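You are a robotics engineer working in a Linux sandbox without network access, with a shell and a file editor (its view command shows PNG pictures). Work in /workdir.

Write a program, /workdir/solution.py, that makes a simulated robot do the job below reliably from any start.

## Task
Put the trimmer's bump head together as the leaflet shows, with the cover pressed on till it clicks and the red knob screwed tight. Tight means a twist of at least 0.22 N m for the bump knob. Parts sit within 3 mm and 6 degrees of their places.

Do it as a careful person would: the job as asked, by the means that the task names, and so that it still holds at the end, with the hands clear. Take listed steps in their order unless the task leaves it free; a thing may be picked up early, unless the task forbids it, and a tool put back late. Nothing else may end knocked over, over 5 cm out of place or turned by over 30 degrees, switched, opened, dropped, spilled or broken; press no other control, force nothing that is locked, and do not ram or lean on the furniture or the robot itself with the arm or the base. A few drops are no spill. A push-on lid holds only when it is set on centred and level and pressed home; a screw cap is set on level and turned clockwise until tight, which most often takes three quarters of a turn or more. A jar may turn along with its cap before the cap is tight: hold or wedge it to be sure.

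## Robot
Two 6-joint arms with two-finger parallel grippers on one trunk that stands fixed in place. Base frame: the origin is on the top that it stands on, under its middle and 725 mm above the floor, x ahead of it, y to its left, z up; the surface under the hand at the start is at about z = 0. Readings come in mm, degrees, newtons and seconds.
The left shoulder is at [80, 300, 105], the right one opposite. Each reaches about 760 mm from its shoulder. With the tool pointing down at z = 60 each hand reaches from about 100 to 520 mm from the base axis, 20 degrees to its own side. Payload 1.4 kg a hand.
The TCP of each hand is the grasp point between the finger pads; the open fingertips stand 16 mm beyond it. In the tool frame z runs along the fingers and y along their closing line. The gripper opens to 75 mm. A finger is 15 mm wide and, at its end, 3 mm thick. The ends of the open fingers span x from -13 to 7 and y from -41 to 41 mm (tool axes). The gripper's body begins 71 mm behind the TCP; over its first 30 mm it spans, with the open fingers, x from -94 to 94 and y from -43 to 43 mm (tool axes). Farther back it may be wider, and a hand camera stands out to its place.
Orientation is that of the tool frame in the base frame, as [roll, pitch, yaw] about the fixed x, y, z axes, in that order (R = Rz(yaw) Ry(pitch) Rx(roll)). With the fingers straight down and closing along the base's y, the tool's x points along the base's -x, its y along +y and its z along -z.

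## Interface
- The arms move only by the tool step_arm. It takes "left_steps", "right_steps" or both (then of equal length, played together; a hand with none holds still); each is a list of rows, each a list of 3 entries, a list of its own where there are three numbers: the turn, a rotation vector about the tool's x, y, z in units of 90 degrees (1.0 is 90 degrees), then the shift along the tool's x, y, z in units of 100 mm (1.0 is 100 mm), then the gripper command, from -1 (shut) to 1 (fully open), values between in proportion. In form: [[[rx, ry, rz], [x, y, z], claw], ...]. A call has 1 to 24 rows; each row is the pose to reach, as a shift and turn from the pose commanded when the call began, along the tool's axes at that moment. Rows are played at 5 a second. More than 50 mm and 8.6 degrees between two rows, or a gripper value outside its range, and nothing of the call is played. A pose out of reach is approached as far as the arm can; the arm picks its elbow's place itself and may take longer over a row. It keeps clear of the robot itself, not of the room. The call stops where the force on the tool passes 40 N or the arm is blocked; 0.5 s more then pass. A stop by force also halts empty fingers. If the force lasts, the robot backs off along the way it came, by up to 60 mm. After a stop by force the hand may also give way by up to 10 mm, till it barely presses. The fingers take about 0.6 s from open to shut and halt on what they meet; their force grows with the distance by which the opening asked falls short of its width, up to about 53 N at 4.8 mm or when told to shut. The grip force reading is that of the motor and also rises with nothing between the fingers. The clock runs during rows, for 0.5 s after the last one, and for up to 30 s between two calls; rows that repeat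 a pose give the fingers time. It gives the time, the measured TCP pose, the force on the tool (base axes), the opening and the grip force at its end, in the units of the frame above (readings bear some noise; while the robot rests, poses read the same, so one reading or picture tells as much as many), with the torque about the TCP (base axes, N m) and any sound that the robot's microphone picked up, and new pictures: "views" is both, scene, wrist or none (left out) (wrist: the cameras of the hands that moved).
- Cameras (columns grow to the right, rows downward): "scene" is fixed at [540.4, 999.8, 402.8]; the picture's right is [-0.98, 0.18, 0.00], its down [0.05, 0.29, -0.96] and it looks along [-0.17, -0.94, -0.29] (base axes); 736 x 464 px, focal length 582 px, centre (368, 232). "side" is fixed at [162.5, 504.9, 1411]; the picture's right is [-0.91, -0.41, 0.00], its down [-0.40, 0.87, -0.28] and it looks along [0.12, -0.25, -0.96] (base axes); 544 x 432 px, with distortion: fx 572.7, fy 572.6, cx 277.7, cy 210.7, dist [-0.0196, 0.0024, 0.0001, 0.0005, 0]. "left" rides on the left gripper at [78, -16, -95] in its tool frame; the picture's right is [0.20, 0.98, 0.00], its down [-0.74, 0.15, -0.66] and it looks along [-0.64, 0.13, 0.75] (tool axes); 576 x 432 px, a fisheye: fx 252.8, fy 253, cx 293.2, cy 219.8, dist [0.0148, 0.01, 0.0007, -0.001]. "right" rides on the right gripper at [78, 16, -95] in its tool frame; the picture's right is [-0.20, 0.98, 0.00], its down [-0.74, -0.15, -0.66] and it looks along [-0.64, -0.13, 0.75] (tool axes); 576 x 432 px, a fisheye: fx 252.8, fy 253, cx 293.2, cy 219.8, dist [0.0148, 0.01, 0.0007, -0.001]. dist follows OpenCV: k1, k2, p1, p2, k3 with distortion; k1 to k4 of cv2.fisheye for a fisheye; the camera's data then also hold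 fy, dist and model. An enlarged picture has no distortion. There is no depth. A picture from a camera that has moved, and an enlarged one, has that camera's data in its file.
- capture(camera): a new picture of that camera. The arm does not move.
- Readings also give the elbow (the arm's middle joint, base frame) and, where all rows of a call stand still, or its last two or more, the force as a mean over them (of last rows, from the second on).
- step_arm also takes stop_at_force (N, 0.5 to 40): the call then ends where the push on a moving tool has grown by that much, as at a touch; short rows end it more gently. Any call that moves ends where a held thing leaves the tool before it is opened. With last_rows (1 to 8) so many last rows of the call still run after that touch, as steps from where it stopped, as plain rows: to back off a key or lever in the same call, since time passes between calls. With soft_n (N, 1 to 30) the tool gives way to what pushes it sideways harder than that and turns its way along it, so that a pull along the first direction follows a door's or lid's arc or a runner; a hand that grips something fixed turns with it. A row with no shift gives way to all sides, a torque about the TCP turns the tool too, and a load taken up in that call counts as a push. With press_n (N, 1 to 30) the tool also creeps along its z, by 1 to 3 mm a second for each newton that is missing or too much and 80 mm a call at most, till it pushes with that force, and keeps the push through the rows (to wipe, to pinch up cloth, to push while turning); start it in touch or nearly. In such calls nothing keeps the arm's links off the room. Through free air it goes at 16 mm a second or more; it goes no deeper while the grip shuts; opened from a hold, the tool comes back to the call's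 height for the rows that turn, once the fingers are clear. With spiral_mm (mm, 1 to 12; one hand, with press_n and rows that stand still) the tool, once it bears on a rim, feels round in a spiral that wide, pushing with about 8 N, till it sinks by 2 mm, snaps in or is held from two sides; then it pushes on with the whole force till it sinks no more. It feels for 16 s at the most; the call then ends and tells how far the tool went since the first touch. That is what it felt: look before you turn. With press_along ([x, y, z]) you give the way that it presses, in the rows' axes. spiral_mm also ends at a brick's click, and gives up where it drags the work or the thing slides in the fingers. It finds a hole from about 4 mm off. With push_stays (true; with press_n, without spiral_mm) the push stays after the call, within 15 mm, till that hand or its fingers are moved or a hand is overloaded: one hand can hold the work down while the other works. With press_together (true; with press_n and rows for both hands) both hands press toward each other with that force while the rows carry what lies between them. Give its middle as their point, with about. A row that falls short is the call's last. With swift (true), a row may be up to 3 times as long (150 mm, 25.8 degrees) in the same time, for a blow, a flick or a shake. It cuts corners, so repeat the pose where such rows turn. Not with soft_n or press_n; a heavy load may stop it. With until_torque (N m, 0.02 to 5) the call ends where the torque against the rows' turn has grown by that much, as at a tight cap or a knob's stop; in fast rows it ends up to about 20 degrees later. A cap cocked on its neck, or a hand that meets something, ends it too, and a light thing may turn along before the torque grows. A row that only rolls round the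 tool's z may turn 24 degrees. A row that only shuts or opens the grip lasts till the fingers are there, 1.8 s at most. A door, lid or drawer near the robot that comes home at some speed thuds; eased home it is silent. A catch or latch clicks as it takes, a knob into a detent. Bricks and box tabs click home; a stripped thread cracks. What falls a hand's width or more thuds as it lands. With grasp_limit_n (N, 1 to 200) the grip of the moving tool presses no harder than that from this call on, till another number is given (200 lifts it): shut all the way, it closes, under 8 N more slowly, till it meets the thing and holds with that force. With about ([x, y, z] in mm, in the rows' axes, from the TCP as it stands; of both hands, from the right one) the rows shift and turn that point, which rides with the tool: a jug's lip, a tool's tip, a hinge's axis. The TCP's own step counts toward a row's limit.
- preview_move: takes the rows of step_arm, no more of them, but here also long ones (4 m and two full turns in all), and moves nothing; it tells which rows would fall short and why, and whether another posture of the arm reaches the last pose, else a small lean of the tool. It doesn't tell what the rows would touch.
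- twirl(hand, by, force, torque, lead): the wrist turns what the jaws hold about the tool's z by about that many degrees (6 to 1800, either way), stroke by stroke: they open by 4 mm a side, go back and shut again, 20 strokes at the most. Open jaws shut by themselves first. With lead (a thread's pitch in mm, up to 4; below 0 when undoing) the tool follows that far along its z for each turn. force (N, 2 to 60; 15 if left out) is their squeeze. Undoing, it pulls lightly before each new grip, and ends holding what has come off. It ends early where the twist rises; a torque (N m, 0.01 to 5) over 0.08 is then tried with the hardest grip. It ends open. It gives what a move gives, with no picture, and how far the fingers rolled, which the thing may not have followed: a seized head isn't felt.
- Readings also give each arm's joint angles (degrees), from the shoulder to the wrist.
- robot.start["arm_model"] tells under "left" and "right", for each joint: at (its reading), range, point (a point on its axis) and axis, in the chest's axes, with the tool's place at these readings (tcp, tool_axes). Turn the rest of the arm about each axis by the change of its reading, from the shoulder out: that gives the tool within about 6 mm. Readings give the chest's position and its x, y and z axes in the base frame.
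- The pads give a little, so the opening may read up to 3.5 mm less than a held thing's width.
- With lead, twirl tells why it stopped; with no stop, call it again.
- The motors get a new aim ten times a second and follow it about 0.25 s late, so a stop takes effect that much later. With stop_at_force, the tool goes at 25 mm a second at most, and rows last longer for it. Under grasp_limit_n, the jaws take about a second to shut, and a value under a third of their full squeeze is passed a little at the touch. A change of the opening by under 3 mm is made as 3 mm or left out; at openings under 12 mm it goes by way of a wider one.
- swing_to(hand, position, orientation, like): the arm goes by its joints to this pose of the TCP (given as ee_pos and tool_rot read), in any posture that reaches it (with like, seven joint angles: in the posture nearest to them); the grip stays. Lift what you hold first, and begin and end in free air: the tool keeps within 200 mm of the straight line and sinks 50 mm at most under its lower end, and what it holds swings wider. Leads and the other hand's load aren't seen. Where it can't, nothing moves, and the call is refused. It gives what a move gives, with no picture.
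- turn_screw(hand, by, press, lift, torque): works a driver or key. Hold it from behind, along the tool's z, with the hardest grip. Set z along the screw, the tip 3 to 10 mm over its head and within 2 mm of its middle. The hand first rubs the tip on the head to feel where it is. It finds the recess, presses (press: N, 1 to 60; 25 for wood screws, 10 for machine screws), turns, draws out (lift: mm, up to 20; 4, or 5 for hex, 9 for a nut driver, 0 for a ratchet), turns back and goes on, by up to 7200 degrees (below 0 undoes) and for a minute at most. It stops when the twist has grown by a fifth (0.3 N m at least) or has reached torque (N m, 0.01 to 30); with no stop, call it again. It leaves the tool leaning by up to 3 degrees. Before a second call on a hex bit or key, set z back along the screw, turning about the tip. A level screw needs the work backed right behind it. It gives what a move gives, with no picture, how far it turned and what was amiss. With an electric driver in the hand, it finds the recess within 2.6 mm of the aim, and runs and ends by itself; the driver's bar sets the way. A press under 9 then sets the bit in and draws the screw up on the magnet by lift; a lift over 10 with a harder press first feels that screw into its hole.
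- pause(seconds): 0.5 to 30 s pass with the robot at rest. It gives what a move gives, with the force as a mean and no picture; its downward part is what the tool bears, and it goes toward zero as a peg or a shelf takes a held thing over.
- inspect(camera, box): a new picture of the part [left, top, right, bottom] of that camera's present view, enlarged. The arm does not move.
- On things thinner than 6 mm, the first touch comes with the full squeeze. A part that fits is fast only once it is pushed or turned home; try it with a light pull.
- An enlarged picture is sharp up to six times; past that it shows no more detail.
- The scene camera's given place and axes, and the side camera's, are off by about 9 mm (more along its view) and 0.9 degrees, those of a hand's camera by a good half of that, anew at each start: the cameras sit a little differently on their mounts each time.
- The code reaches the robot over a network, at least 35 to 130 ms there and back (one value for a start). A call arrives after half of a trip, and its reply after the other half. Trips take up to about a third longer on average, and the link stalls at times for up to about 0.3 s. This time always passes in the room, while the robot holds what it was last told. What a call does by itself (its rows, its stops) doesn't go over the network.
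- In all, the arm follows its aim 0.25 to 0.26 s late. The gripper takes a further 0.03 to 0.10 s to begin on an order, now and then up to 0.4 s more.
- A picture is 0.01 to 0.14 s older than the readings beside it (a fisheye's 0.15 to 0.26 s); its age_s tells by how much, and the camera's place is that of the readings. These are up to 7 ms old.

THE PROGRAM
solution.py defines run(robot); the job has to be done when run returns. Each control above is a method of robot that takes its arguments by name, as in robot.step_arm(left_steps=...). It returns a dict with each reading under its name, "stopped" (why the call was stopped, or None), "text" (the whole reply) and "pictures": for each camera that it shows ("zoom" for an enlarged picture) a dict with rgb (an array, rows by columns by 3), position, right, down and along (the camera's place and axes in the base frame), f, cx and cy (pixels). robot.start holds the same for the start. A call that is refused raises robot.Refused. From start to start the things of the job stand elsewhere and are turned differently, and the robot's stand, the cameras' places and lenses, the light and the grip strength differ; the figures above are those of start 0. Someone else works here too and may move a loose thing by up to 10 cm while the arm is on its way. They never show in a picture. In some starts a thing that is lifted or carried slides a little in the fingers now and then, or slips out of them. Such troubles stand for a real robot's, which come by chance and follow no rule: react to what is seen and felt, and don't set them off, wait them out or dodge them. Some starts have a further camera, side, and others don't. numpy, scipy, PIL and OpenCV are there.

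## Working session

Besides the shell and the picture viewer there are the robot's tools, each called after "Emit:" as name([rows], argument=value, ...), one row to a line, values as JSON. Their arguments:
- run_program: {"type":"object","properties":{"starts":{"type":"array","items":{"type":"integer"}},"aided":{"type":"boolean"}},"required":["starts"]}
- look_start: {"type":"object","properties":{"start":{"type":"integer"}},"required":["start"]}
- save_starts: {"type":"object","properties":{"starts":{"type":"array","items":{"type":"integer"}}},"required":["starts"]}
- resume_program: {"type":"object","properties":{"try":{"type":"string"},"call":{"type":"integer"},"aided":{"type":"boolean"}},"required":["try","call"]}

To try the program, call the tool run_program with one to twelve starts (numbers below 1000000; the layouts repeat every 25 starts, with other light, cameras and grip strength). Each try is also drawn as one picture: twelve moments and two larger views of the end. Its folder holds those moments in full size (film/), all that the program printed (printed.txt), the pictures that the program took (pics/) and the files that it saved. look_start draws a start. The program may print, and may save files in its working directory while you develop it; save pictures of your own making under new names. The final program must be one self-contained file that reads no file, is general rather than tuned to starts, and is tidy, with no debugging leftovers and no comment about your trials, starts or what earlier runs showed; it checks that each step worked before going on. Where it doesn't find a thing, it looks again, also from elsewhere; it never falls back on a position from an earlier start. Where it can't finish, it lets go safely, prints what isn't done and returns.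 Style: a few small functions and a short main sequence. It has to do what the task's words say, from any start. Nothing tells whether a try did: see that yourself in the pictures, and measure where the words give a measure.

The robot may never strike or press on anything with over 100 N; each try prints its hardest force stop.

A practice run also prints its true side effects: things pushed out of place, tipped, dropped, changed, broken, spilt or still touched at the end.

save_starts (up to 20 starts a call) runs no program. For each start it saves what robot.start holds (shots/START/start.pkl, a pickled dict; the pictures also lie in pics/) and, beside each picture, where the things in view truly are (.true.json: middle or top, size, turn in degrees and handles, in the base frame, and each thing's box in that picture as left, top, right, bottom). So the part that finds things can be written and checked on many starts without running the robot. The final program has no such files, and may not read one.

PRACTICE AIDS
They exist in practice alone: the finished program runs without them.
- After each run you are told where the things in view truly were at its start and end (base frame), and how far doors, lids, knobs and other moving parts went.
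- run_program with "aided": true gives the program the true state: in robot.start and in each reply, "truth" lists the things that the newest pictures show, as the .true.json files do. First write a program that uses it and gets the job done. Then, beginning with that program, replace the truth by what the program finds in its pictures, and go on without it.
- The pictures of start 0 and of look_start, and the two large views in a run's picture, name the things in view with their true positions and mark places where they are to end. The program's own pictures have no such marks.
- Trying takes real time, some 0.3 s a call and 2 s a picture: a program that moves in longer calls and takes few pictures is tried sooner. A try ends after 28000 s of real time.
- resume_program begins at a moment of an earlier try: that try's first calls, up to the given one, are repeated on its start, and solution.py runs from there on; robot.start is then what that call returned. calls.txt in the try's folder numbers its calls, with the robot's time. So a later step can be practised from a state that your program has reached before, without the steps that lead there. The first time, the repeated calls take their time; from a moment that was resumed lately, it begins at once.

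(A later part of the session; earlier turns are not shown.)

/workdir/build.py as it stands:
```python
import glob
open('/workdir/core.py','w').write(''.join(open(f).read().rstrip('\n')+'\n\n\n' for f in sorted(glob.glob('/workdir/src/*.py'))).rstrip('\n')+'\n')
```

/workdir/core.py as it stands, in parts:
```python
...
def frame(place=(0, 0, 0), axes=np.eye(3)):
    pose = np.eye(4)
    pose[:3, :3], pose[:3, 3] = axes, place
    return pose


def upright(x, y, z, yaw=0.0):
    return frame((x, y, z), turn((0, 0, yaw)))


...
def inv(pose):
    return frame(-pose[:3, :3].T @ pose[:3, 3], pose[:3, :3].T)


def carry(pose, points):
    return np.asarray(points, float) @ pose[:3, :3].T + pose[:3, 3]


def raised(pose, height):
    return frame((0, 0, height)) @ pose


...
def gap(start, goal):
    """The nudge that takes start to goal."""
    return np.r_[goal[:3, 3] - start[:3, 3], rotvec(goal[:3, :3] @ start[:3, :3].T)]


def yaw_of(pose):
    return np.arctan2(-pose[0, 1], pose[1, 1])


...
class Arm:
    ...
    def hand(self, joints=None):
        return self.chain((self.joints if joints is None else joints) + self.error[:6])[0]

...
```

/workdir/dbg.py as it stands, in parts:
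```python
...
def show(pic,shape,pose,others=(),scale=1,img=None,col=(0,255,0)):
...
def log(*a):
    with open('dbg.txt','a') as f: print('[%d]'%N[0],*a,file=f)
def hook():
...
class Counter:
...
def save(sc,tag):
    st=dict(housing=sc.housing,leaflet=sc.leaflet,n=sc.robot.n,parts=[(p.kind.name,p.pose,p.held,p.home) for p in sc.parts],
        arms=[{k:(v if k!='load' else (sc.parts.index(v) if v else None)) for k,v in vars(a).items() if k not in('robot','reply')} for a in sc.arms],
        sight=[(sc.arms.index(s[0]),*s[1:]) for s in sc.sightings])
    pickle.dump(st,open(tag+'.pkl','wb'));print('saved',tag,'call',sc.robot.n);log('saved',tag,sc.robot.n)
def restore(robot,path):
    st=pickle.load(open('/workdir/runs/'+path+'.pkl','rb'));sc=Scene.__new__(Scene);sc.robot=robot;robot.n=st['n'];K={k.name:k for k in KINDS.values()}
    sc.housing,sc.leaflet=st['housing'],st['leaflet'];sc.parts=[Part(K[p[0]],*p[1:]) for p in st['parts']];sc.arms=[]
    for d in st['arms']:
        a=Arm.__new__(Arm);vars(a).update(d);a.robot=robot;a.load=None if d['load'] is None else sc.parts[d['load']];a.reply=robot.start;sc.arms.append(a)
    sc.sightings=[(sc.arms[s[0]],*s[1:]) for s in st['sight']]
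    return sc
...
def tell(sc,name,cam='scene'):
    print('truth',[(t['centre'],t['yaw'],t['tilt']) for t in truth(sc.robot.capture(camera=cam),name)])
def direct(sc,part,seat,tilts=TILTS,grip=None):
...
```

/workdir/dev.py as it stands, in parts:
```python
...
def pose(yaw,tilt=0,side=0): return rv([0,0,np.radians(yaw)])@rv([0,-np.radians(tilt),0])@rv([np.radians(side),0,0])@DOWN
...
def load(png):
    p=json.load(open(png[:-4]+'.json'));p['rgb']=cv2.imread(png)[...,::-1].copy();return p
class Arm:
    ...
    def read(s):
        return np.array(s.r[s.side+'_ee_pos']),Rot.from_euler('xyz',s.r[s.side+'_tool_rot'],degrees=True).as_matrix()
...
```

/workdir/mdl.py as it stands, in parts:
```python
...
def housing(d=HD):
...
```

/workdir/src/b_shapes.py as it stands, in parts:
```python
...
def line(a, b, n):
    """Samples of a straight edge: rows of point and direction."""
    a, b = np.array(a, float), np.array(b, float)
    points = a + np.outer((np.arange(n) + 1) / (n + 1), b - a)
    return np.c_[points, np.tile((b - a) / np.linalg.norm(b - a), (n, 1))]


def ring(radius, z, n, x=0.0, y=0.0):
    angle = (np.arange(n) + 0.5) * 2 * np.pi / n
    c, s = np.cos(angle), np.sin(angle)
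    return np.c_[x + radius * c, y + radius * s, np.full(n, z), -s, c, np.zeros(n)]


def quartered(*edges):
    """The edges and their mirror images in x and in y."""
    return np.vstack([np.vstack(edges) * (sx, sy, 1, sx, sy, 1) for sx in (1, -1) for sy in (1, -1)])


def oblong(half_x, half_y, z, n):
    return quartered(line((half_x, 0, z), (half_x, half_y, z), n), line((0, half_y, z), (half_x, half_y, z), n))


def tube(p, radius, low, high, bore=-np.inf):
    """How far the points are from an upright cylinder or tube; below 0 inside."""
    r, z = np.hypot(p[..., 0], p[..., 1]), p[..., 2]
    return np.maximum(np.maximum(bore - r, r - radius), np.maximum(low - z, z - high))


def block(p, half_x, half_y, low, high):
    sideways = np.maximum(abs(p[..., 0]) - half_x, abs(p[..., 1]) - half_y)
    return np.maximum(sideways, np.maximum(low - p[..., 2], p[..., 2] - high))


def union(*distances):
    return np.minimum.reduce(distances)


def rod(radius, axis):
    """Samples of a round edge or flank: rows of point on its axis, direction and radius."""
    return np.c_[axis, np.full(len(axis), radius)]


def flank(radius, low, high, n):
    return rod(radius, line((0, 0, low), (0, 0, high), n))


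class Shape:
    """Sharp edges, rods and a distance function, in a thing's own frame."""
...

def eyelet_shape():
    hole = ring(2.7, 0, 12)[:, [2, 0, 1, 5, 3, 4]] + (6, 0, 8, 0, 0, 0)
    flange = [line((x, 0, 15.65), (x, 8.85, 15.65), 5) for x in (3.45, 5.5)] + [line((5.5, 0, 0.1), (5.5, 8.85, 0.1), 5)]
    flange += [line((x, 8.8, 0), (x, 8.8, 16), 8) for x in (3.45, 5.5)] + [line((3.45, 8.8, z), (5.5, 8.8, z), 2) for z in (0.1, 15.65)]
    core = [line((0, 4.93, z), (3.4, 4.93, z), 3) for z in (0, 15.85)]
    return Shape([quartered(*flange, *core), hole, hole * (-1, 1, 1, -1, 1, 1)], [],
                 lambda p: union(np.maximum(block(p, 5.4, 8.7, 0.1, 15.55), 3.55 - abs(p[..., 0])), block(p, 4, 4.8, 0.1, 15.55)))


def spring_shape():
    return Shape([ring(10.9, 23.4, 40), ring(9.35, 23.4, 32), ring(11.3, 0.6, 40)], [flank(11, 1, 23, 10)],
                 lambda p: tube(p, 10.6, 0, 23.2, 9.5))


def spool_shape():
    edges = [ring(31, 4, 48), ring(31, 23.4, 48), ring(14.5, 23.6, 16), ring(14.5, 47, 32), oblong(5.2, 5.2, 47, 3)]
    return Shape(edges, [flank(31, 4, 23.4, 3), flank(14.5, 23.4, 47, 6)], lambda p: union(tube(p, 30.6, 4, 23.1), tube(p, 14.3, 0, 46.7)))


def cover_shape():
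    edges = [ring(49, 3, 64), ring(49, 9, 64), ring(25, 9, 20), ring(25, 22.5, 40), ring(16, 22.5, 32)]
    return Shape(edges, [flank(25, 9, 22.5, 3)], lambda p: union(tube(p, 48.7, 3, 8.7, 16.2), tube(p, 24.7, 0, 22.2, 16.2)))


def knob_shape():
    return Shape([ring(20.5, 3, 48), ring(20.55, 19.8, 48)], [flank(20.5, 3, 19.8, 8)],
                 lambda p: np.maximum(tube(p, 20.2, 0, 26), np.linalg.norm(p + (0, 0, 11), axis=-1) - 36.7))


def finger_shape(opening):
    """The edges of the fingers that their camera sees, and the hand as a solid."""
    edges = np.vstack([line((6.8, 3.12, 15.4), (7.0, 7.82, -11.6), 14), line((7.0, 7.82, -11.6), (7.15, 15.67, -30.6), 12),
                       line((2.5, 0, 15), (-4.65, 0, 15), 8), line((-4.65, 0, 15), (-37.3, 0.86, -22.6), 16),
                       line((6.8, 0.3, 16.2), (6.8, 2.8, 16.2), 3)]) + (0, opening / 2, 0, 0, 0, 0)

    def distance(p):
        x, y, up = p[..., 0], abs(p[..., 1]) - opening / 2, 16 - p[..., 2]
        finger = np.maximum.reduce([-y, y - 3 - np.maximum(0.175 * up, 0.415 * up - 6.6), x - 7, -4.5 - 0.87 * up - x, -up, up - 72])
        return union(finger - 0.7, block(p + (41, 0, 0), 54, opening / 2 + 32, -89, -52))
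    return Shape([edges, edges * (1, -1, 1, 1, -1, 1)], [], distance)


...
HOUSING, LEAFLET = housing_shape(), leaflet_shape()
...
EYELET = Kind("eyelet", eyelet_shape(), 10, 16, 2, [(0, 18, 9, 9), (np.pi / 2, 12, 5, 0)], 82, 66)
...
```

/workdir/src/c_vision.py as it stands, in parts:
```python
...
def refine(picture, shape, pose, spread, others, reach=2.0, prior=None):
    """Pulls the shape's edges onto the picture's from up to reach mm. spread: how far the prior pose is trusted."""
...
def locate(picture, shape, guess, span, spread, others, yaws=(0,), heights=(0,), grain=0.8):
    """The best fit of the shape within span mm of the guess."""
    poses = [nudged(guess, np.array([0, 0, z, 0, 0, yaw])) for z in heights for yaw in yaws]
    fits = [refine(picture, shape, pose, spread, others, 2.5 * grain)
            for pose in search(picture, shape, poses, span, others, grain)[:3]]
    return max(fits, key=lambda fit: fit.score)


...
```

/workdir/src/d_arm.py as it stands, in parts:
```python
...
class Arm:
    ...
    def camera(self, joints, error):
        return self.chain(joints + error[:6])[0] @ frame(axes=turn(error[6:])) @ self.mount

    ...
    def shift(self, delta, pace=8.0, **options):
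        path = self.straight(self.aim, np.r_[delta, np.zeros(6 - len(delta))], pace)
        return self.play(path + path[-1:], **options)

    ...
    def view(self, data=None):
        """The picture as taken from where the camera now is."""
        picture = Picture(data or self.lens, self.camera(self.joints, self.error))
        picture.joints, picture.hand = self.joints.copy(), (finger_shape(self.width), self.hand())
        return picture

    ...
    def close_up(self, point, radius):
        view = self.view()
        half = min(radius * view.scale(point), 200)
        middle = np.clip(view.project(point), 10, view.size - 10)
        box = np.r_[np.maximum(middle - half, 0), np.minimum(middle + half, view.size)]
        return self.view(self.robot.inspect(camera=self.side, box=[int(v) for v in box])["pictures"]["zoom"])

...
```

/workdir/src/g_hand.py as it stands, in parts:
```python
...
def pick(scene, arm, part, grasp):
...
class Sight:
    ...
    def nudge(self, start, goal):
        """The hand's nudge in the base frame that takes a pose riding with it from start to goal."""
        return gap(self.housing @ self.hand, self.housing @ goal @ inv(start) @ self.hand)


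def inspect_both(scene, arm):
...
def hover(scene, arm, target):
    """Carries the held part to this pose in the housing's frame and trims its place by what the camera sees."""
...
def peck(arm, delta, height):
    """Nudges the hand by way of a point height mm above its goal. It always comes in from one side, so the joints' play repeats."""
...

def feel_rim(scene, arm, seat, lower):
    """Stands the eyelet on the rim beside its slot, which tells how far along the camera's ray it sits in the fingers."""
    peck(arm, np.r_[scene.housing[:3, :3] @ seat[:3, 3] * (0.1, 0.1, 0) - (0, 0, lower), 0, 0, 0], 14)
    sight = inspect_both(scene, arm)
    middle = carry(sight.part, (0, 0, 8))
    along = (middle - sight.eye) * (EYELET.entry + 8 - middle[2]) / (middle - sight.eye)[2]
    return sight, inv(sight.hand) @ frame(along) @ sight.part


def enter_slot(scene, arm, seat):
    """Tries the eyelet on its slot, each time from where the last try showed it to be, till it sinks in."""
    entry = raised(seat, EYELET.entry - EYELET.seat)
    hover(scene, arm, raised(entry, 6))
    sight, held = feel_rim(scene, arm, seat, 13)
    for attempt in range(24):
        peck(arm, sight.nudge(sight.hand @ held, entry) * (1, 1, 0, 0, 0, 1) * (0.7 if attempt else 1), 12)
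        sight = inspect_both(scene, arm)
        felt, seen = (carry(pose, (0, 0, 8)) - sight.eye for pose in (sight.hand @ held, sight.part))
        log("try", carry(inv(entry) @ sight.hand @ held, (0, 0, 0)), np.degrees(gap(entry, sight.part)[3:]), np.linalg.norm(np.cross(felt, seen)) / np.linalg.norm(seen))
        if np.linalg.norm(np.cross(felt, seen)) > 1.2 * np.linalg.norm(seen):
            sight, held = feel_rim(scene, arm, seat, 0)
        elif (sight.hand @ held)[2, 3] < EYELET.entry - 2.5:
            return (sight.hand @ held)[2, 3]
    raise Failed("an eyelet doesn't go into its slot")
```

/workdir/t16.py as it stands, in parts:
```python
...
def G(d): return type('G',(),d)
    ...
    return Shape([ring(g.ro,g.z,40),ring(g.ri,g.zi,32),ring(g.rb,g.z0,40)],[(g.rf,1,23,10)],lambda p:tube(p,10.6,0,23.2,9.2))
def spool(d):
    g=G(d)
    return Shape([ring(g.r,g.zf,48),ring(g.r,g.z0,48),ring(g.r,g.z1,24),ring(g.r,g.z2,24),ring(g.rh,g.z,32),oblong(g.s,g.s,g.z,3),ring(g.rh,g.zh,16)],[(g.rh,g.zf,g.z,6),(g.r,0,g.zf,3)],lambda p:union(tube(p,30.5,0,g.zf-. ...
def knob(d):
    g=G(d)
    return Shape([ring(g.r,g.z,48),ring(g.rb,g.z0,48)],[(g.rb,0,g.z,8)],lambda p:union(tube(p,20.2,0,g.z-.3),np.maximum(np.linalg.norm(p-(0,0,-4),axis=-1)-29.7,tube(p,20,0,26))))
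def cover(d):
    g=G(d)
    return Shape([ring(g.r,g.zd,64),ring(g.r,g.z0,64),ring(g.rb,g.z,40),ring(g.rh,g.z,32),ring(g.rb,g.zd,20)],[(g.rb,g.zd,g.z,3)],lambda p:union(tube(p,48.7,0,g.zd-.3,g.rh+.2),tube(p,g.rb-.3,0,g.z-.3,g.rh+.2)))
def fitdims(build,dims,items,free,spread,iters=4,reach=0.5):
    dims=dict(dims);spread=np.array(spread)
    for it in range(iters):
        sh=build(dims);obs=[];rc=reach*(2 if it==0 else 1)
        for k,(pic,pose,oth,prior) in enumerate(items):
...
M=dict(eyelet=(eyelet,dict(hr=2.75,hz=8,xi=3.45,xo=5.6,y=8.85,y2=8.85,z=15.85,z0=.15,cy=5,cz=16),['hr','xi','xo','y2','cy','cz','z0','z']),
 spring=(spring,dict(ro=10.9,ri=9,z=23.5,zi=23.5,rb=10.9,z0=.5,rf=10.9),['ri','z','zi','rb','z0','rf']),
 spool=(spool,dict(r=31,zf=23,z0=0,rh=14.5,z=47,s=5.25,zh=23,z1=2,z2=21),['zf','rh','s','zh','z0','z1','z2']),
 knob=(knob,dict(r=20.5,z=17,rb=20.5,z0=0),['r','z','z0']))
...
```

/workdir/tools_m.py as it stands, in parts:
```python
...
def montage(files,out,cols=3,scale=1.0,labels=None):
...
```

View /workdir/tmp/m.png

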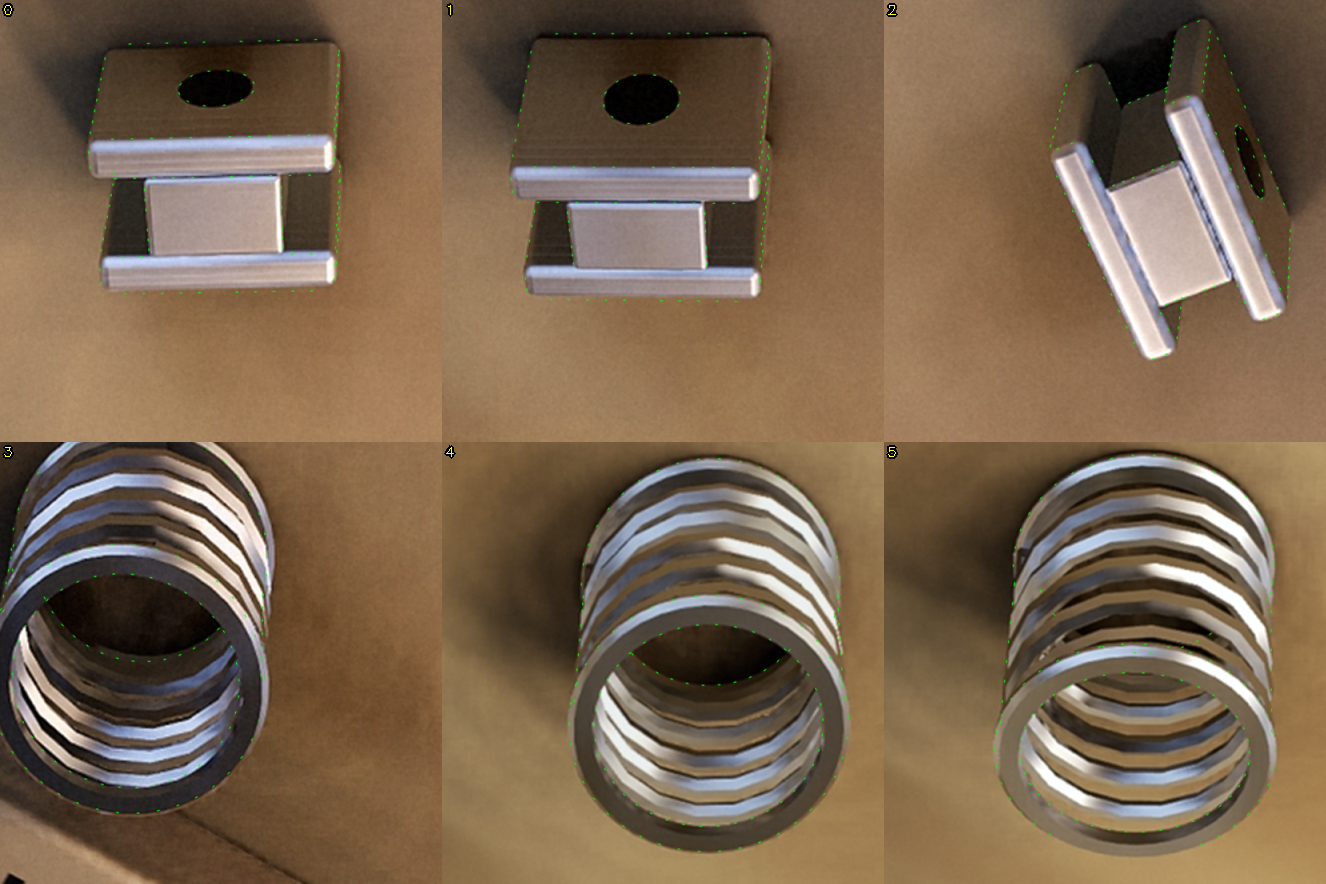

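```bash
cd /workdir && cat > t17.py <<'E'
from t16 import *
def eyelet(d):
    g=G(d);hole=ring(g.hr,0,12)[:,[2,0,1,5,3,4]]+(g.hx,0,8,0,0,0);r=g.r
    xs=(g.xi+r,g.xo-r);y=g.y-r;zs=(8-g.h+r,8+g.h-r)
    rods=[line((x,0,z),(x,y,z),5) for x in xs for z in zs]+[line((x,y,zs[0]),(x,y,zs[1]),8) for x in xs]+[line((xs[0]-.6,y,z),(xs[1]+.6,y,z),2) for z in zs]
    core=[line((0,g.cy,z),(g.xi,g.cy,z),3) for z in (8-g.cz,8+g.cz)]
    def dist(p):
        q=abs(abs(p-(0,0,8))-((xs[0]+xs[1])/2,0,0))-((xs[1]-xs[0])/2,y,g.h-r)
        return union(np.linalg.norm(np.maximum(q,0),axis=-1)-r+.05,block(p,4,g.cy-.1,8.1-g.cz,7.9+g.cz))
    return Shape([quartered(*core),hole,hole*(-1,1,1,-1,1,1)],[rod(r,quartered(*rods))],dist)
def spring(d):
    g=G(d)
    return Shape([ring(g.ro,g.z,40),ring(g.ri,g.z,32),ring(g.ro,0,40),ring(g.ri,g.zb,32)],[flank(g.rf,2,22,8)],lambda p:tube(p,10.8,.1,g.z-.1,9.3))
M['eyelet']=(eyelet,dict(hr=2.7,hx=6,r=.7,xi=3.2,cy=4.93,cz=7.9,xo=5.9,y=8.9,h=7.9),['hr','hx','r','xi','cy','cz','xo','y','h'])
M['spring']=(spring,dict(ro=11,ri=9,z=24,zb=0.2,rf=10.9),['ro','ri','z','zb','rf'])
if __name__=='__main__':
  ims=[]
  for k in sys.argv[1:]:
    build,d,free=M[k];sh=build(d);items=[]
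    for t,p in A:
        if t['name'].split()[1]!=k: continue
        oth=[(finger_shape(p.hand[0]),p.hand[1])];P=upright(*t['centre'][:2],-2,np.radians(t['yaw']))
        f=locate(p,sh,P,20,[10,10,1,.01,.01,.1],oth,(-.05,0,.05) if k in('eyelet','spool') else (0,),(0,),.5)
        if f.score>.25: items.append((p,f.pose,oth,upright(*f.pose[:2,3],-2,yaw_of(f.pose))))
        print('%.2f'%f.score,end=' ')
    items=items[:14];print();d=fitdims(build,d,items,free,[10,10,.3,.008,.008,.1],reach=.3,iters=5);sh=build(d)
    fs=[refine(p,sh,P,[10,10,30,.01,.01,.1],o,.5) for p,P,o,_ in items]
    print('z',np.array([f.pose[2,3] for f in fs]),np.array([f.score*100 for f in fs]))
    ims+=[show(p,sh,P,o,2)[300:-300,300:-300] for p,P,o,_ in items[:3]]
  montage(ims,'tmp/m.png',3,.8)
E
python3 t17.py eyelet spring; python3 - <<'E'
import json,glob
S={}
for f in sorted(glob.glob('/workdir/shots/*/pics/*scene.true.json')):
    T=json.load(open(f));T=T['things'] if isinstance(T,dict) else T
    for t in T: S.setdefault(t['name'],set()).add(tuple(t['size']))
for k,v in S.items(): print(k,list(v)[:8])
E
```

```text
0.51 0.44 0.41 0.42 0.42 0.33 0.32 0.45 0.53 0.38 0.40 0.42 0.41 0.39 0.41 0.44 
{'hr': 2.76, 'hx': 5.86, 'r': 0.39, 'xi': 3.05, 'cy': 4.95, 'cz': 7.49, 'xo': 5.66, 'y': 8.82, 'h': 7.58}
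z [-1.9 -2.9 -3.1 -1.4 -2.7 -2.6 -2.8 -3.3 -0.2 -1.9 -2.  -1.7 -3.  -2. ] [63.3 57.4 65.3 64.6 55.7 54.9 59.1 74.  59.  57.8 54.5 59.8 45.5 49. ]
0.34 0.41 0.30 0.37 0.41 0.29 0.42 
{'ro': 11.57, 'ri': 9.23, 'z': 22.53, 'zb': 1.3, 'rf': 11.28}
z [-3.3 -3.3 -2.2 -4.2 -1.5 -1.2 -1.8] [58.8 57.2 46.4 61.7 51.8 47.1 54.3]
line eyelet [(12.0, 18.0, 16.0)]
coil spring [(22.0, 22.0, 24.0)]
line spool [(62.0, 62.0, 47.0)]
spool cover [(98.0, 98.0, 22.0)]
bump knob [(42.0, 42.0, 26.0)]
flower pot [(130.0, 130.0, 120.0), (80.0, 80.0, 74.0)]
leaflet [(420.0, 193.0, 265.0)]
twine ball [(78.0, 68.0, 68.0)]
```

```bash
cd /workdir && python3 - <<'E'
s=open('t17.py').read()
s=s.replace("return Shape([ring(g.ro,g.z,40),ring(g.ri,g.z,32),ring(g.ro,0,40),ring(g.ri,g.zb,32)],[flank(g.rf,2,22,8)],lambda p:tube(p,10.8,.1,g.z-.1,9.3))",
"return Shape([ring(g.ro,12+g.h,40),ring(g.ri,12+g.h,32),ring(g.ro,12-g.h,40),ring(g.ri,g.zb,32)],[flank(g.rf,2,22,8)],lambda p:tube(p,11.1,12.1-g.h,11.9+g.h,9.5))")
s=s.replace("dict(ro=11,ri=9,z=24,zb=0.2,rf=10.9),['ro','ri','z','zb','rf']","dict(ro=11.5,ri=9.2,h=11.3,zb=2,rf=11.2),['ro','ri','h','zb','rf']")
s=s.replace("if __name__",'''def spool(d):
    g=G(d)
    return Shape([ring(g.r,g.zf,48),ring(g.r0,g.z0,48),ring(g.rh,g.z,32),oblong(g.s,g.s,g.z,3),ring(g.rh,g.zf,16)],[flank(g.rh,g.zf,g.z,6)],lambda p:union(tube(p,30.5,g.z0+.3,g.zf-.3),tube(p,g.rh-.2,1,g.z-.3)))
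def knob(d):
    g=G(d)
    return Shape([ring(g.r,g.z,48),ring(g.rb,g.z0,48)],[flank(g.rb,g.z0,g.z,8)],lambda p:union(tube(p,20,g.z0+.3,g.z-.3),np.maximum(np.linalg.norm(p-(0,0,-11),axis=-1)-36.7,tube(p,20,5,26))))
def cover(d):
    g=G(d)
    return Shape([ring(g.r,g.zd,64),ring(g.r0,g.z0,64),ring(g.rb,g.z,40),ring(g.rh,g.z,32),ring(g.rb,g.zd,20)],[flank(g.rb,g.zd,g.z,3)],lambda p:union(tube(p,48.5,g.z0+.3,g.zd-.3,g.rh+.2),tube(p,g.rb-.3,1,g.z-.3,g.rh+.2)))
M['spool']=(spool,dict(r=31,r0=31,zf=23.4,z0=4,rh=14.5,z=47,s=5.2),['r','r0','zf','z0','rh','z','s'])
M['knob']=(knob,dict(r=20.5,z=19.8,rb=20.5,z0=3),['r','z','rb','z0'])
M['cover']=(cover,dict(r=49,r0=49,zd=9,z0=3,rb=25,z=22.5,rh=16),['r','r0','zd','z0','rb','z','rh'])
if __name__''')
s=s.replace("reach=.3,iters=5","reach=.3 if k in('eyelet','spring') else .7,iters=5").replace("show(p,sh,P,o,2)[300:-300,300:-300]","show(p,sh,P,o)[10:-10,10:-10]")
open('t17.py','w').write(s)
E
python3 t17.py spring spool knob cover
```

```text
0.55 0.55 0.36 0.58 0.51 0.26 0.54 
{'ro': 11.43, 'ri': 9.13, 'h': 11.13, 'zb': 2.12, 'rf': 11.16}
z [-2.1 -2.1 -1.6 -3.3 -0.3 -2.8 -0.8] [60.3 57.8 47.  62.7 50.6 29.9 55.5]
0.31 0.09 0.40 0.47 0.48 0.41 0.26 0.26 0.27 
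{'r': 30.55, 'r0': 30.56, 'zf': 29.64, 'z0': 10.54, 'rh': 14.24, 'z': 52.92, 's': 5.13}
z [-1.7 -5.  -2.4 -3.4 -4.  -0.  -1.6 -2.2] [48.2 40.7 51.4 30.1 44.8 47.9 43.6 35.8]
0.20 0.06 0.50 0.42 0.39 0.45 0.41 0.49 
{'r': 21.44, 'z': 15.58, 'rb': 21.8, 'z0': -1.08}
z [-2.6 -2.  -1.9 -4.1 -2.8 -3. ] [42.6 50.2 43.7 41.  47.5 41.6]
0.09 0.14 0.12 0.32 0.38 0.33 0.35 0.37 0.38 
{'r': 49.33, 'r0': 49.82, 'zd': 7.94, 'z0': 1.14, 'rb': 24.65, 'z': 21.94, 'rh': 16.11}
z [-1.5 -1.7 -1.3 -4.7 -4.2 -4. ] [36.2 40.6 36.  36.4 41.3 39.3]
```

View /workdir/tmp/m.png

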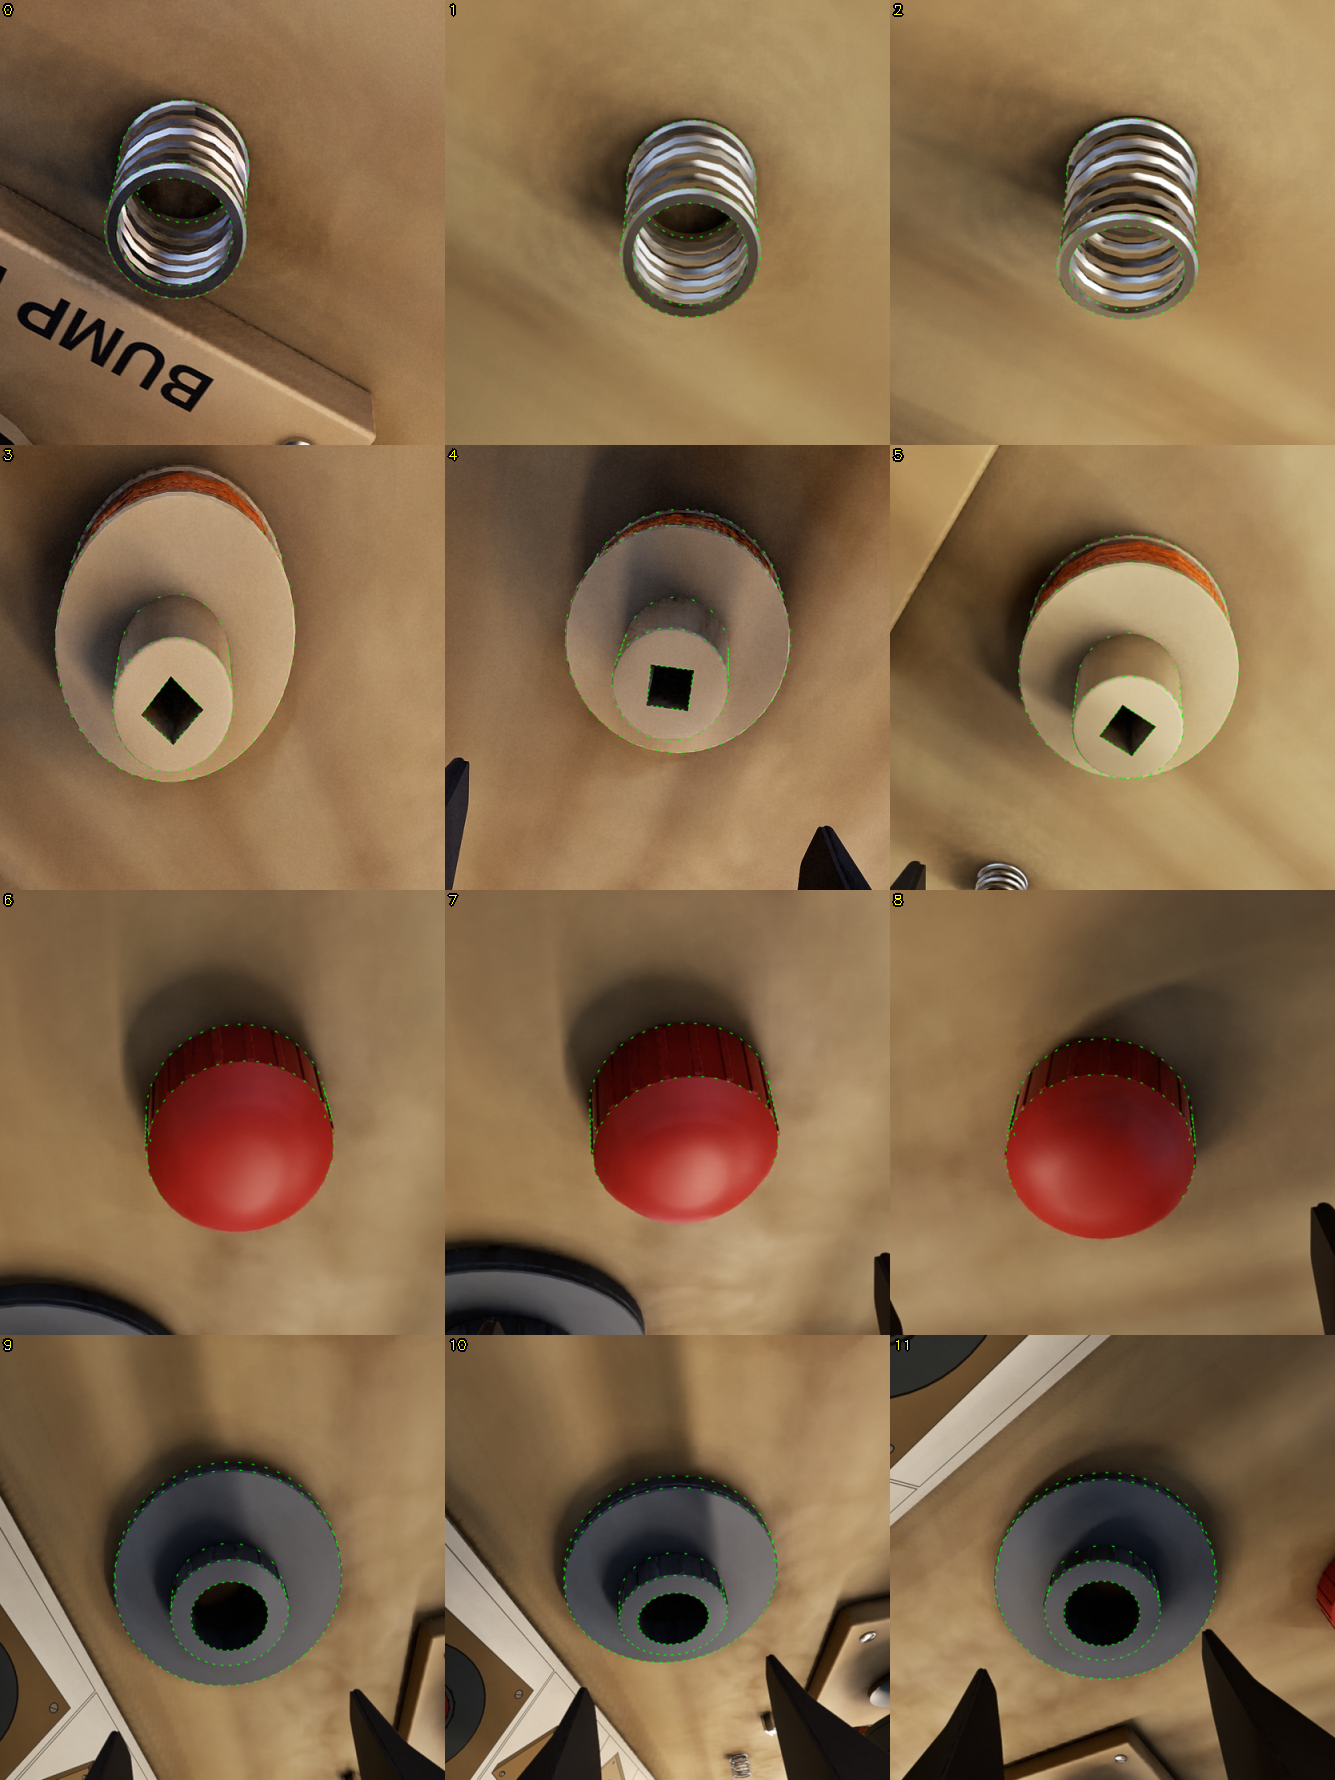

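```bash
cd /workdir && sed -i "s/\['r','r0','zf','z0','rh','z','s'\]/['r','r0','zf','z0','rh','s']/; s/dict(r=20.5,z=19.8,rb=20.5,z0=3),\['r','z','rb','z0'\]/dict(r=21.2,z=17,rb=21.5,z0=0.5),['r','z','rb']/; s/dict(r=31,r0=31,zf=23.4/dict(r=31.5,r0=31.5,zf=23.4/" t17.py && python3 t17.py spool knob
```

```text
0.37 0.04 0.36 0.41 0.39 0.36 0.26 0.25 0.27 
{'r': 31.85, 'r0': 31.88, 'zf': 22.88, 'z0': 3.56, 'rh': 14.86, 'z': 47.0, 's': 5.37}
z [-1.5 -5.  -2.4 -3.  -3.5 -0.2  0.3 -1.4] [46.4 40.1 50.1 46.6 43.4 46.6 38.3 32.6]
0.37 0.07 0.39 0.49 0.45 0.38 0.47 0.41 
{'r': 21.22, 'z': 17.02, 'rb': 21.57, 'z0': 0.5}
z [ 2.3 -2.5 -2.2 -1.7 -4.  -3.1 -2.7] [44.  43.  50.1 47.2 44.2 48.7 41.1]
```

```bash
cd /workdir && python3 - <<'E'
p='src/b_shapes.py';s=open(p).read()
a=s.index('def eyelet_shape');b=s.index('def finger_shape')
s=s[:a]+'''def eyelet_shape():
    hole = ring(2.76, 0, 12)[:, [2, 0, 1, 5, 3, 4]] + (5.86, 0, 8, 0, 0, 0)
    core = quartered(*(line((0, 4.95, z), (3.05, 4.95, z), 3) for z in (0.5, 15.5)))
    flange = [line((x, 0, z), (x, 8.43, z), 5) for x in (3.44, 5.27) for z in (0.81, 15.19)]
    flange += [line((x, 8.43, 0.81), (x, 8.43, 15.19), 8) for x in (3.44, 5.27)]
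    flange += [line((2.85, 8.43, z), (5.85, 8.43, z), 2) for z in (0.81, 15.19)]

    def distance(p):
        outside = abs(abs(p - (0, 0, 8)) - (4.355, 0, 0)) - (0.915, 8.43, 7.19)
        return union(np.linalg.norm(np.maximum(outside, 0), axis=-1) - 0.34, block(p, 4, 4.85, 0.6, 15.4))
    return Shape([core, hole, hole * (-1, 1, 1, -1, 1, 1)], [rod(0.39, quartered(*flange))], distance)


def spring_shape():
    edges = [ring(11.43, 23.13, 40), ring(9.13, 23.13, 32), ring(11.43, 0.87, 40), ring(9.13, 2.12, 32)]
    return Shape(edges, [flank(11.16, 2, 22, 8)], lambda p: tube(p, 11.1, 1, 23, 9.5))


def spool_shape():
    edges = [ring(31.85, 3.56, 48), ring(31.85, 22.88, 48), ring(14.86, 22.88, 16), ring(14.86, 47, 32), oblong(5.37, 5.37, 47, 3)]
    return Shape(edges, [flank(14.86, 22.88, 47, 6)], lambda p: union(tube(p, 31.4, 3.8, 22.6), tube(p, 14.6, 0, 46.7)))


def cover_shape():
    edges = [ring(49.6, 1.1, 64), ring(49.3, 7.9, 64), ring(24.65, 7.9, 20), ring(24.65, 22, 40), ring(16.1, 22, 32)]
    return Shape(edges, [flank(24.65, 7.9, 22, 3)], lambda p: union(tube(p, 49, 1.4, 7.6, 16.3), tube(p, 24.35, 1.4, 21.7, 16.3)))


def knob_shape():
    return Shape([ring(21.57, 0.5, 48), ring(21.22, 17, 48)], [flank(21.57, 0.5, 17, 8)],
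                 lambda p: np.maximum(tube(p, 20.9, 0.8, 26), np.linalg.norm(p + (0, 0, 3), axis=-1) - 28.6))


'''+s[b:]
open(p,'w').write(s)
p='src/d_arm.py';s=open(p).read()
s=s.replace("(finger_shape(self.width), self.hand())","(finger_shape(self.width + (2.5 if self.load else 0)), self.hand())")
open(p,'w').write(s)
p='src/g_hand.py';s=open(p).read()
a=s.index('def feel_rim');b=s.index('def enter_slot')
s=s[:a]+'''def rests_at(arm, sight, height):
    """How the part lies in the fingers, given that its foot rests at this height: that tells its distance from the camera."""
    shape = arm.load.kind.shape
    picture = arm.close_up(carry(sight.housing @ sight.part, shape.middle), arm.load.kind.radius + 16)
    ray = carry(sight.part, shape.middle) - sight.eye
    guess = sight.housing @ frame(ray * (height - sight.part[2, 3]) / ray[2]) @ sight.part
    fit = refine(picture, shape, guess, [2, 2, 0.02, 0.01, 0.01, 0.02], [picture.hand, (HOUSING, sight.housing)], 1)
    log("rests", sight.part[:3, 3], (inv(sight.housing) @ guess)[:3, 3], (inv(sight.housing) @ fit.pose)[:3, 3], np.degrees(gap(guess, fit.pose)[3:]), fit.score,
        "free", (inv(sight.housing) @ locate(picture, shape, fit.pose, 1, [5, 5, 5, .01, .01, .02], [picture.hand, (HOUSING, sight.housing)], grain=.4).pose)[:3, 3])
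    return inv(arm.hand()) @ fit.pose


def feel_rim(scene, arm, seat, lower):
    """Stands the eyelet on the rim, a little outside its slot."""
    peck(arm, np.r_[scene.housing[:3, :3] @ seat[:3, 3] * (0.1, 0.1, 0) - (0, 0, lower), 0, 0, 0], 14)
    sight = inspect_both(scene, arm)
    return sight, rests_at(arm, sight, EYELET.entry)


'''+s[b:]
open(p,'w').write(s)
E
python3 build.py; cat > solution.py <<'E'
import sys; sys.path.insert(0,'/workdir')
from dbg import *
def run(robot):
    hook();robot=Counter(robot);sc=restore(robot,'018_start12/s0')
    for part,x,grip in ((sc.parts[0],39.9,18),(sc.parts[1],-39.9,12)):
        a,g,seat=direct(sc,part,upright(x,0,66),grip=grip)
        pick(sc,a,part,g);log('held',gap(inv(g.tool),part.held)*(1,1,1,57,57,57))
        z=enter_slot(sc,a,seat)
        a.shift((0,0,66+g.short-z),3);s=inspect_both(sc,a);log('seen',s.part[:3,3],gap(a.hand(),a.hand(a.aim))[:3])
        a.grip(g.width+4);a.shift((0,0,25));a.close_up(carry(sc.housing,(x,0,75)),30);tell(sc,'eyelet',a.side)
        a.load=None;part.home=True;part.pose=sc.housing@seat
    save(sc,'s1')
    part=sc.parts[2];a,g,seat=direct(sc,part,upright(0,0,50))
    pick(sc,a,part,g);log('held',gap(inv(g.tool),part.held)*(1,1,1,57,57,57),a.width)
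    hover(sc,a,raised(seat,74));save(sc,'spring_above')
    for dz in (-24,-24,-11,-14):
        s=inspect_both(sc,a);log('seen',s.part[:3,3],np.degrees(gap(seat,s.part)[3:]),'lag',gap(a.hand(),a.hand(a.aim))[:3])
        a.shift(np.r_[s.nudge(s.part,upright(0,0,0,yaw_of(s.part)))[:2]*.5,dz],3)
    s=inspect_both(sc,a);log('seen',s.part[:3,3],np.degrees(gap(seat,s.part)[3:]),'lag',gap(a.hand(),a.hand(a.aim))[:3])
    a.grip(g.width+4);a.shift((0,0,70));a.close_up(carry(sc.housing,(0,0,65)),50);tell(sc,'spring',a.side)
    a.load=None;part.home=True;part.pose=sc.housing@seat
    save(sc,'s2')
E
```

```text
(no output)
```

Emit:
resume_program(try="018_start12", call=41, aided=true)

```text
start 12: the program ran to its end; ended at 198 s after 89 calls; force stops 0; side effects: none; picture: runs/022_start12/film.png
truly, at the start (base frame, mm): line eyelet middle [473.0, 376.0, 8.0], turned 137.0 degrees; line eyelet middle [375.0, 104.0, 8.0], turned 163.0 degrees; coil spring middle [468.0, 159.0, 12.0], turned -112.0 degrees; line spool middle [368.0, 218.0, 24.0], turned 53.0 degrees; spool cover middle [300.0, -62.0, 11.0], turned -41.0 degrees; bump knob middle [188.0, -94.0, 13.0], turned 96.0 degrees; flower pot middle [240.0, -410.0, 37.0], turned -135.0 degrees; flower pot middle [127.0, -481.0, 60.0], turned -135.0 degrees; leaflet middle [516.0, -89.0, 133.0], turned -136.0 degrees
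truly, at the end (base frame, mm): line eyelet middle [297.0, 155.0, 74.0], turned -135.0 degrees; line eyelet middle [241.0, 99.0, 74.0], turned -136.0 degrees; coil spring middle [269.0, 127.0, 62.0], turned -129.0 degrees; line spool middle [368.0, 218.0, 24.0], turned 53.0 degrees; spool cover middle [300.0, -62.0, 11.0], turned -41.0 degrees; bump knob middle [188.0, -94.0, 13.0], turned 96.0 degrees; flower pot middle [240.0, -410.0, 37.0], turned -135.0 degrees; flower pot middle [127.0, -481.0, 60.0], turned -135.0 degrees; leaflet middle [516.0, -89.0, 133.0], turned -136.0 degrees
truth [([297.0, 155.0, 74.0], -135.0, 0), ([375.0, 104.0, 8.0], 163.0, 0)]
truth [([297.0, 155.0, 74.0], -135.0, 0), ([241.0, 99.0, 74.0], -136.0, 0)]
saved s1 call 102
saved spring_above call 117
truth [([269.0, 127.0, 62.0], -129.0, 0)]
saved s2 call 130
```

```bash
cd /workdir && grep -v " fit housing" $(ls -d runs/* | tail -1)/dbg.txt | cut -c1-150
```

```text
[0] plan left 18 6.000000000000026
[1] fit eyelet 0.43 [467.4 384.4   0.1] moved [-5.6  8.4  0.1] [0.2 0.  0.2]
[2] fit eyelet 0.63 [466.9 384.1  -0.5] moved [-0.5 -0.3 -0.6] [ 0.2 -0.  -0. ]
[3] fit eyelet 0.63 [467.3 384.1  -0.8] moved [ 0.4  0.  -0.3] [ 0.2  0.  -0. ]
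[4] fit eyelet 0.50 [467.  382.3  16.3] moved [ 1.4 -1.7  1. ] [ 0.6  0.3 -1.1]
[4] held [-2.3 -0.3 -0.8 -0.1  0.6  1.1]
[5] fit eyelet 0.52 [296.6 161.2  99.4] moved [ 0.   0.3 -0.2] [-0.1 -0.4  0.2]
[6] fit eyelet 0.49 [295.3 157.9  87.1] moved [ 0.1  0.2 -0.2] [-0.  -0.1 -0. ]
[7] fit eyelet 0.45 [297.8 160.5  79.9] moved [ 0.1  0.1 -0.1] [-0.  -0.1 -0.1]
[8] fit eyelet 0.56 [297.3 159.2  81. ] moved [-0.2 -0.4  0.4] [-0.1  0.1 -0.1]
[8] rests [43.6 -0.1 81.3] [42.8 -0.2 82. ] [42.7 -0.5 82. ] [-0.2  0.2 -0.2] 0.5136716443871979 free [42.3 -0.6 82.4]
[9] fit eyelet 0.50 [294.6 159.9  79.9] moved [-0.   0.2 -0.1] [ 0.2  0.2 -0.9]
[9] try [ 0.5  1.2 -0.1] [ 0.3  0.  -0.7] 0.3375504324718189
[10] fit eyelet 0.45 [295.9 158.8  80.1] moved [-0.1 -0.2  0.2] [-0.  -0.  -0.2]
[10] try [ 0.9 -0.5 -0.1] [-0.2 -0.1 -0.9] 0.31489475553714363
[11] fit eyelet 0.47 [294.7 158.1  79.8] moved [ 0.1  0.2 -0.3] [-0.  -0.  -0.3]
[11] try [-1.  -0.3 -0. ] [-0.  -0.  -1.3] 0.34209196912374307
[12] fit eyelet 0.50 [294.9 158.1  73.4] moved [-0.3 -0.6  0.6] [-0.2 -0.2  0.3]
[12] try [-0.3 -0.2 -7.2] [-0.2  0.  -0.9] 0.29389503126229477
[13] fit eyelet 0.51 [294.8 158.   73.6] moved [-0.  -0.1  0.1] [-0.2 -0.1  0.1]
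[13] seen [39.9  0.1 74.6] [ 0.1 -0.2 -0.8]
[13] plan left 12 6.000000000000026
[14] fit eyelet 0.55 [374.1 110.3   0.4] moved [-0.9  6.3  0.4] [0.2 0.  0.3]
[15] fit eyelet 0.62 [373.3 110.5   0. ] moved [-0.8  0.2 -0.4] [ 0.1  0.2 -0.2]
[16] fit eyelet 0.61 [373.4 110.    0.3] moved [ 0.2 -0.4  0.3] [0.  0.1 0.1]
[17] fit eyelet 0.38 [370.7 110.8  21. ] moved [-0.8 -1.5  1.6] [ 0.1 -0.4 -0.7]
[17] held [-1.8 -0.4 -1.4 -0.2  0.2  0.7]
[18] fit eyelet 0.43 [240.  102.1  98.6] moved [-0.3  0.3  0.4] [-0.1 -0.3 -0.5]
[19] fit eyelet 0.48 [238.1 102.9  88.3] moved [-0.1  0.1  0.2] [-0.1 -0.4  0.3]
[20] fit eyelet 0.45 [235.6  99.7  82.7] moved [ 0.3 -0.1 -0.2] [-0.  -0.2  0.1]
[21] fit eyelet 0.51 [235.5  99.7  82.7] moved [-0.7  0.4  0.7] [ 0.   0.2 -0.1]
[21] rests [-42.9   0.3  82.7] [-42.8  -0.4  82. ] [-42.8  -0.5  82. ] [ 0.1  0.2 -0.1] 0.45295613982880717 free [-43.    0.3  82.7]
[22] fit eyelet 0.43 [237.7 101.3  82.8] moved [-0.1  0.1  0.1] [-0.1 -0.   0.1]
[22] try [ 0.1  0.9 -0.1] [-1.2 -0.1  0.2] 0.04298666222184297
[23] fit eyelet 0.46 [237.  101.7  76.9] moved [-0.1  0.1  0.2] [ 0.  -0.1 -0. ]
[23] try [ 0.1  0.4 -6.5] [-0.9 -0.2  0.2] 0.03301893888424468
[24] fit eyelet 0.47 [237.5 101.2  68.1] moved [ 0.3 -0.3 -0.3] [-0.6  0.1 -0.1]
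[24] seen [-40.3   0.   67.9] [-0.1  0.3 -2.1]
[24] saved s1 102
[24] plan left 22 6.000000000000026
[25] fit spring 0.55 [464.9 164.3  -0.4] moved [-3.1  5.3 -0.4] [0.2 0.1 0. ]
[26] fit spring 0.45 [464.4 164.1   0.3] moved [-0.5 -0.2  0.7] [0.1 0.1 0. ]
[27] fit spring 0.45 [465.1 163.6  -1.1] moved [ 0.7 -0.5 -1.4] [ 0.1  0.1 -0. ]
[28] fit spring 0.33 [468.4 163.6  20.3] moved [ 3.2 -0.  -1.6] [ 0.4  0.  -0. ]
[28] held [-2.8  1.2  1.9 -0.4  0.2  0. ] 21.4
[29] fit spring 0.38 [267.4 131.8 131.2] moved [-0.7 -0.3 -1.4] [0.3 0.9 0. ]
[30] fit spring 0.38 [266.7 131.  124.2] moved [-0.2  0.2  0.1] [ 0.3  0.3 -0. ]
[30] saved spring_above 117
[31] fit spring 0.39 [266.2 130.5 123.9] moved [-0.1  0.   0.2] [ 0.5  0.1 -0. ]
[31] seen [ -0.6   0.2 124. ] [ 0.3 -0.   0.3] lag [-0.1  0.4  0.9]
[32] fit spring 0.44 [266.8 130.5  99.6] moved [ 0.9 -0.  -0.7] [ 0.8 -0.5 -0. ]
[32] seen [-0.5 -0.3 99.8] [ 0.4 -0.9  0.4] lag [0.6 0.5 0.6]
[33] fit spring 0.37 [266.9 130.8  78.6] moved [-1.1  0.6  1.6] [ 0.1 -0.4 -0. ]
[33] seen [ 0.4  0.  78.8] [-0.1 -1.7  0.1] lag [-0.   1.3 -0.8]
[34] fit spring 0.39 [266.6 131.2  69. ] moved [-0.7  0.2  0.7] [-0.5  0.1 -0. ]
[34] seen [ 0.2  0.3 69.5] [-0.6 -1.4  0. ] lag [-0.1  1.  -1.5]
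[35] fit spring 0.39 [267.  130.6  54.9] moved [ 0.  -0.2 -0.3] [-0.1  1.3  0. ]
[35] seen [ 0.2 -0.2 55.3] [ 0.1 -0.4  0. ] lag [ 0.1  1.4 -1.7]
[35] saved s2 130
```

```bash
cd /workdir/runs/022_start12 && python3 - <<'E'
import sys;sys.path.insert(0,'/workdir')
from tools_m import *
ims=[cv2.imread('fits/%03d.jpg'%k)[88:488,88:488] for k in (27,28,17)]
ims+=[cv2.resize(cv2.imread('fits/%03d.jpg'%k)[y:y+160,208:368],(400,400),interpolation=cv2.INTER_CUBIC) for k,y in ((30,290),(33,220),(35,200))]
montage(ims,'/workdir/tmp/m.png',3)
E
cd /workdir; cat > solution.py <<'E'
import sys; sys.path.insert(0,'/workdir')
from dbg import *
def run(robot):
    hook();robot=Counter(robot);sc=restore(robot,'022_start12/s2')
    part=sc.parts[3];a,g,seat=direct(sc,part,upright(0,0,72))
    pick(sc,a,part,g);log('held',gap(inv(g.tool),part.held)*(1,1,1,57,57,57),a.width)
    hover(sc,a,raised(seat,51));save(sc,'spool_above')
    for k in range(11):
        s=inspect_both(sc,a);lag=gap(a.hand(),a.hand(a.aim))[:3];log('seen',s.part[:3,3],np.degrees(gap(seat,s.part)[3:]),'lag',lag)
        if lag[2]<-8: break
        a.shift(s.nudge(s.part,upright(0,0,s.part[2,3],yaw_of(seat)))*(.5,.5,0,0,0,.5)+(0,0,-7,0,0,0),3)
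    tell(sc,'spool',a.side);save(sc,'spool_down')
E
```

```text
(no output)
```

Emit:
resume_program(try="022_start12", call=130, aided=true)

```text
start 12: the program ran to its end; ended at 241 s after 38 calls; force stops 0; side effects: head spool is still touched; picture: runs/023_start12/film.png
truly, at the start (base frame, mm): line eyelet middle [473.0, 376.0, 8.0], turned 137.0 degrees; line eyelet middle [375.0, 104.0, 8.0], turned 163.0 degrees; coil spring middle [468.0, 159.0, 12.0], turned -112.0 degrees; line spool middle [368.0, 218.0, 24.0], turned 53.0 degrees; spool cover middle [300.0, -62.0, 11.0], turned -41.0 degrees; bump knob middle [188.0, -94.0, 13.0], turned 96.0 degrees; flower pot middle [240.0, -410.0, 37.0], turned -135.0 degrees; flower pot middle [127.0, -481.0, 60.0], turned -135.0 degrees; leaflet middle [516.0, -89.0, 133.0], turned -136.0 degrees
truly, at the end (base frame, mm): line eyelet middle [297.0, 155.0, 74.0], turned -135.0 degrees; line eyelet middle [240.0, 99.0, 74.0], turned -134.0 degrees; coil spring middle [268.0, 128.0, 62.0], turned -117.0 degrees; line spool middle [269.0, 128.0, 78.0], turned 44.0 degrees; spool cover middle [300.0, -62.0, 11.0], turned -41.0 degrees; bump knob middle [188.0, -94.0, 13.0], turned 96.0 degrees; flower pot middle [240.0, -410.0, 37.0], turned -135.0 degrees; flower pot middle [127.0, -481.0, 60.0], turned -135.0 degrees; leaflet middle [516.0, -89.0, 133.0], turned -136.0 degrees
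saved spool_above call 145
truth [([269.0, 128.0, 78.0], 44.0, 1), ([300.0, -62.0, 11.0], -41.0, 0)]
saved spool_down call 168
```

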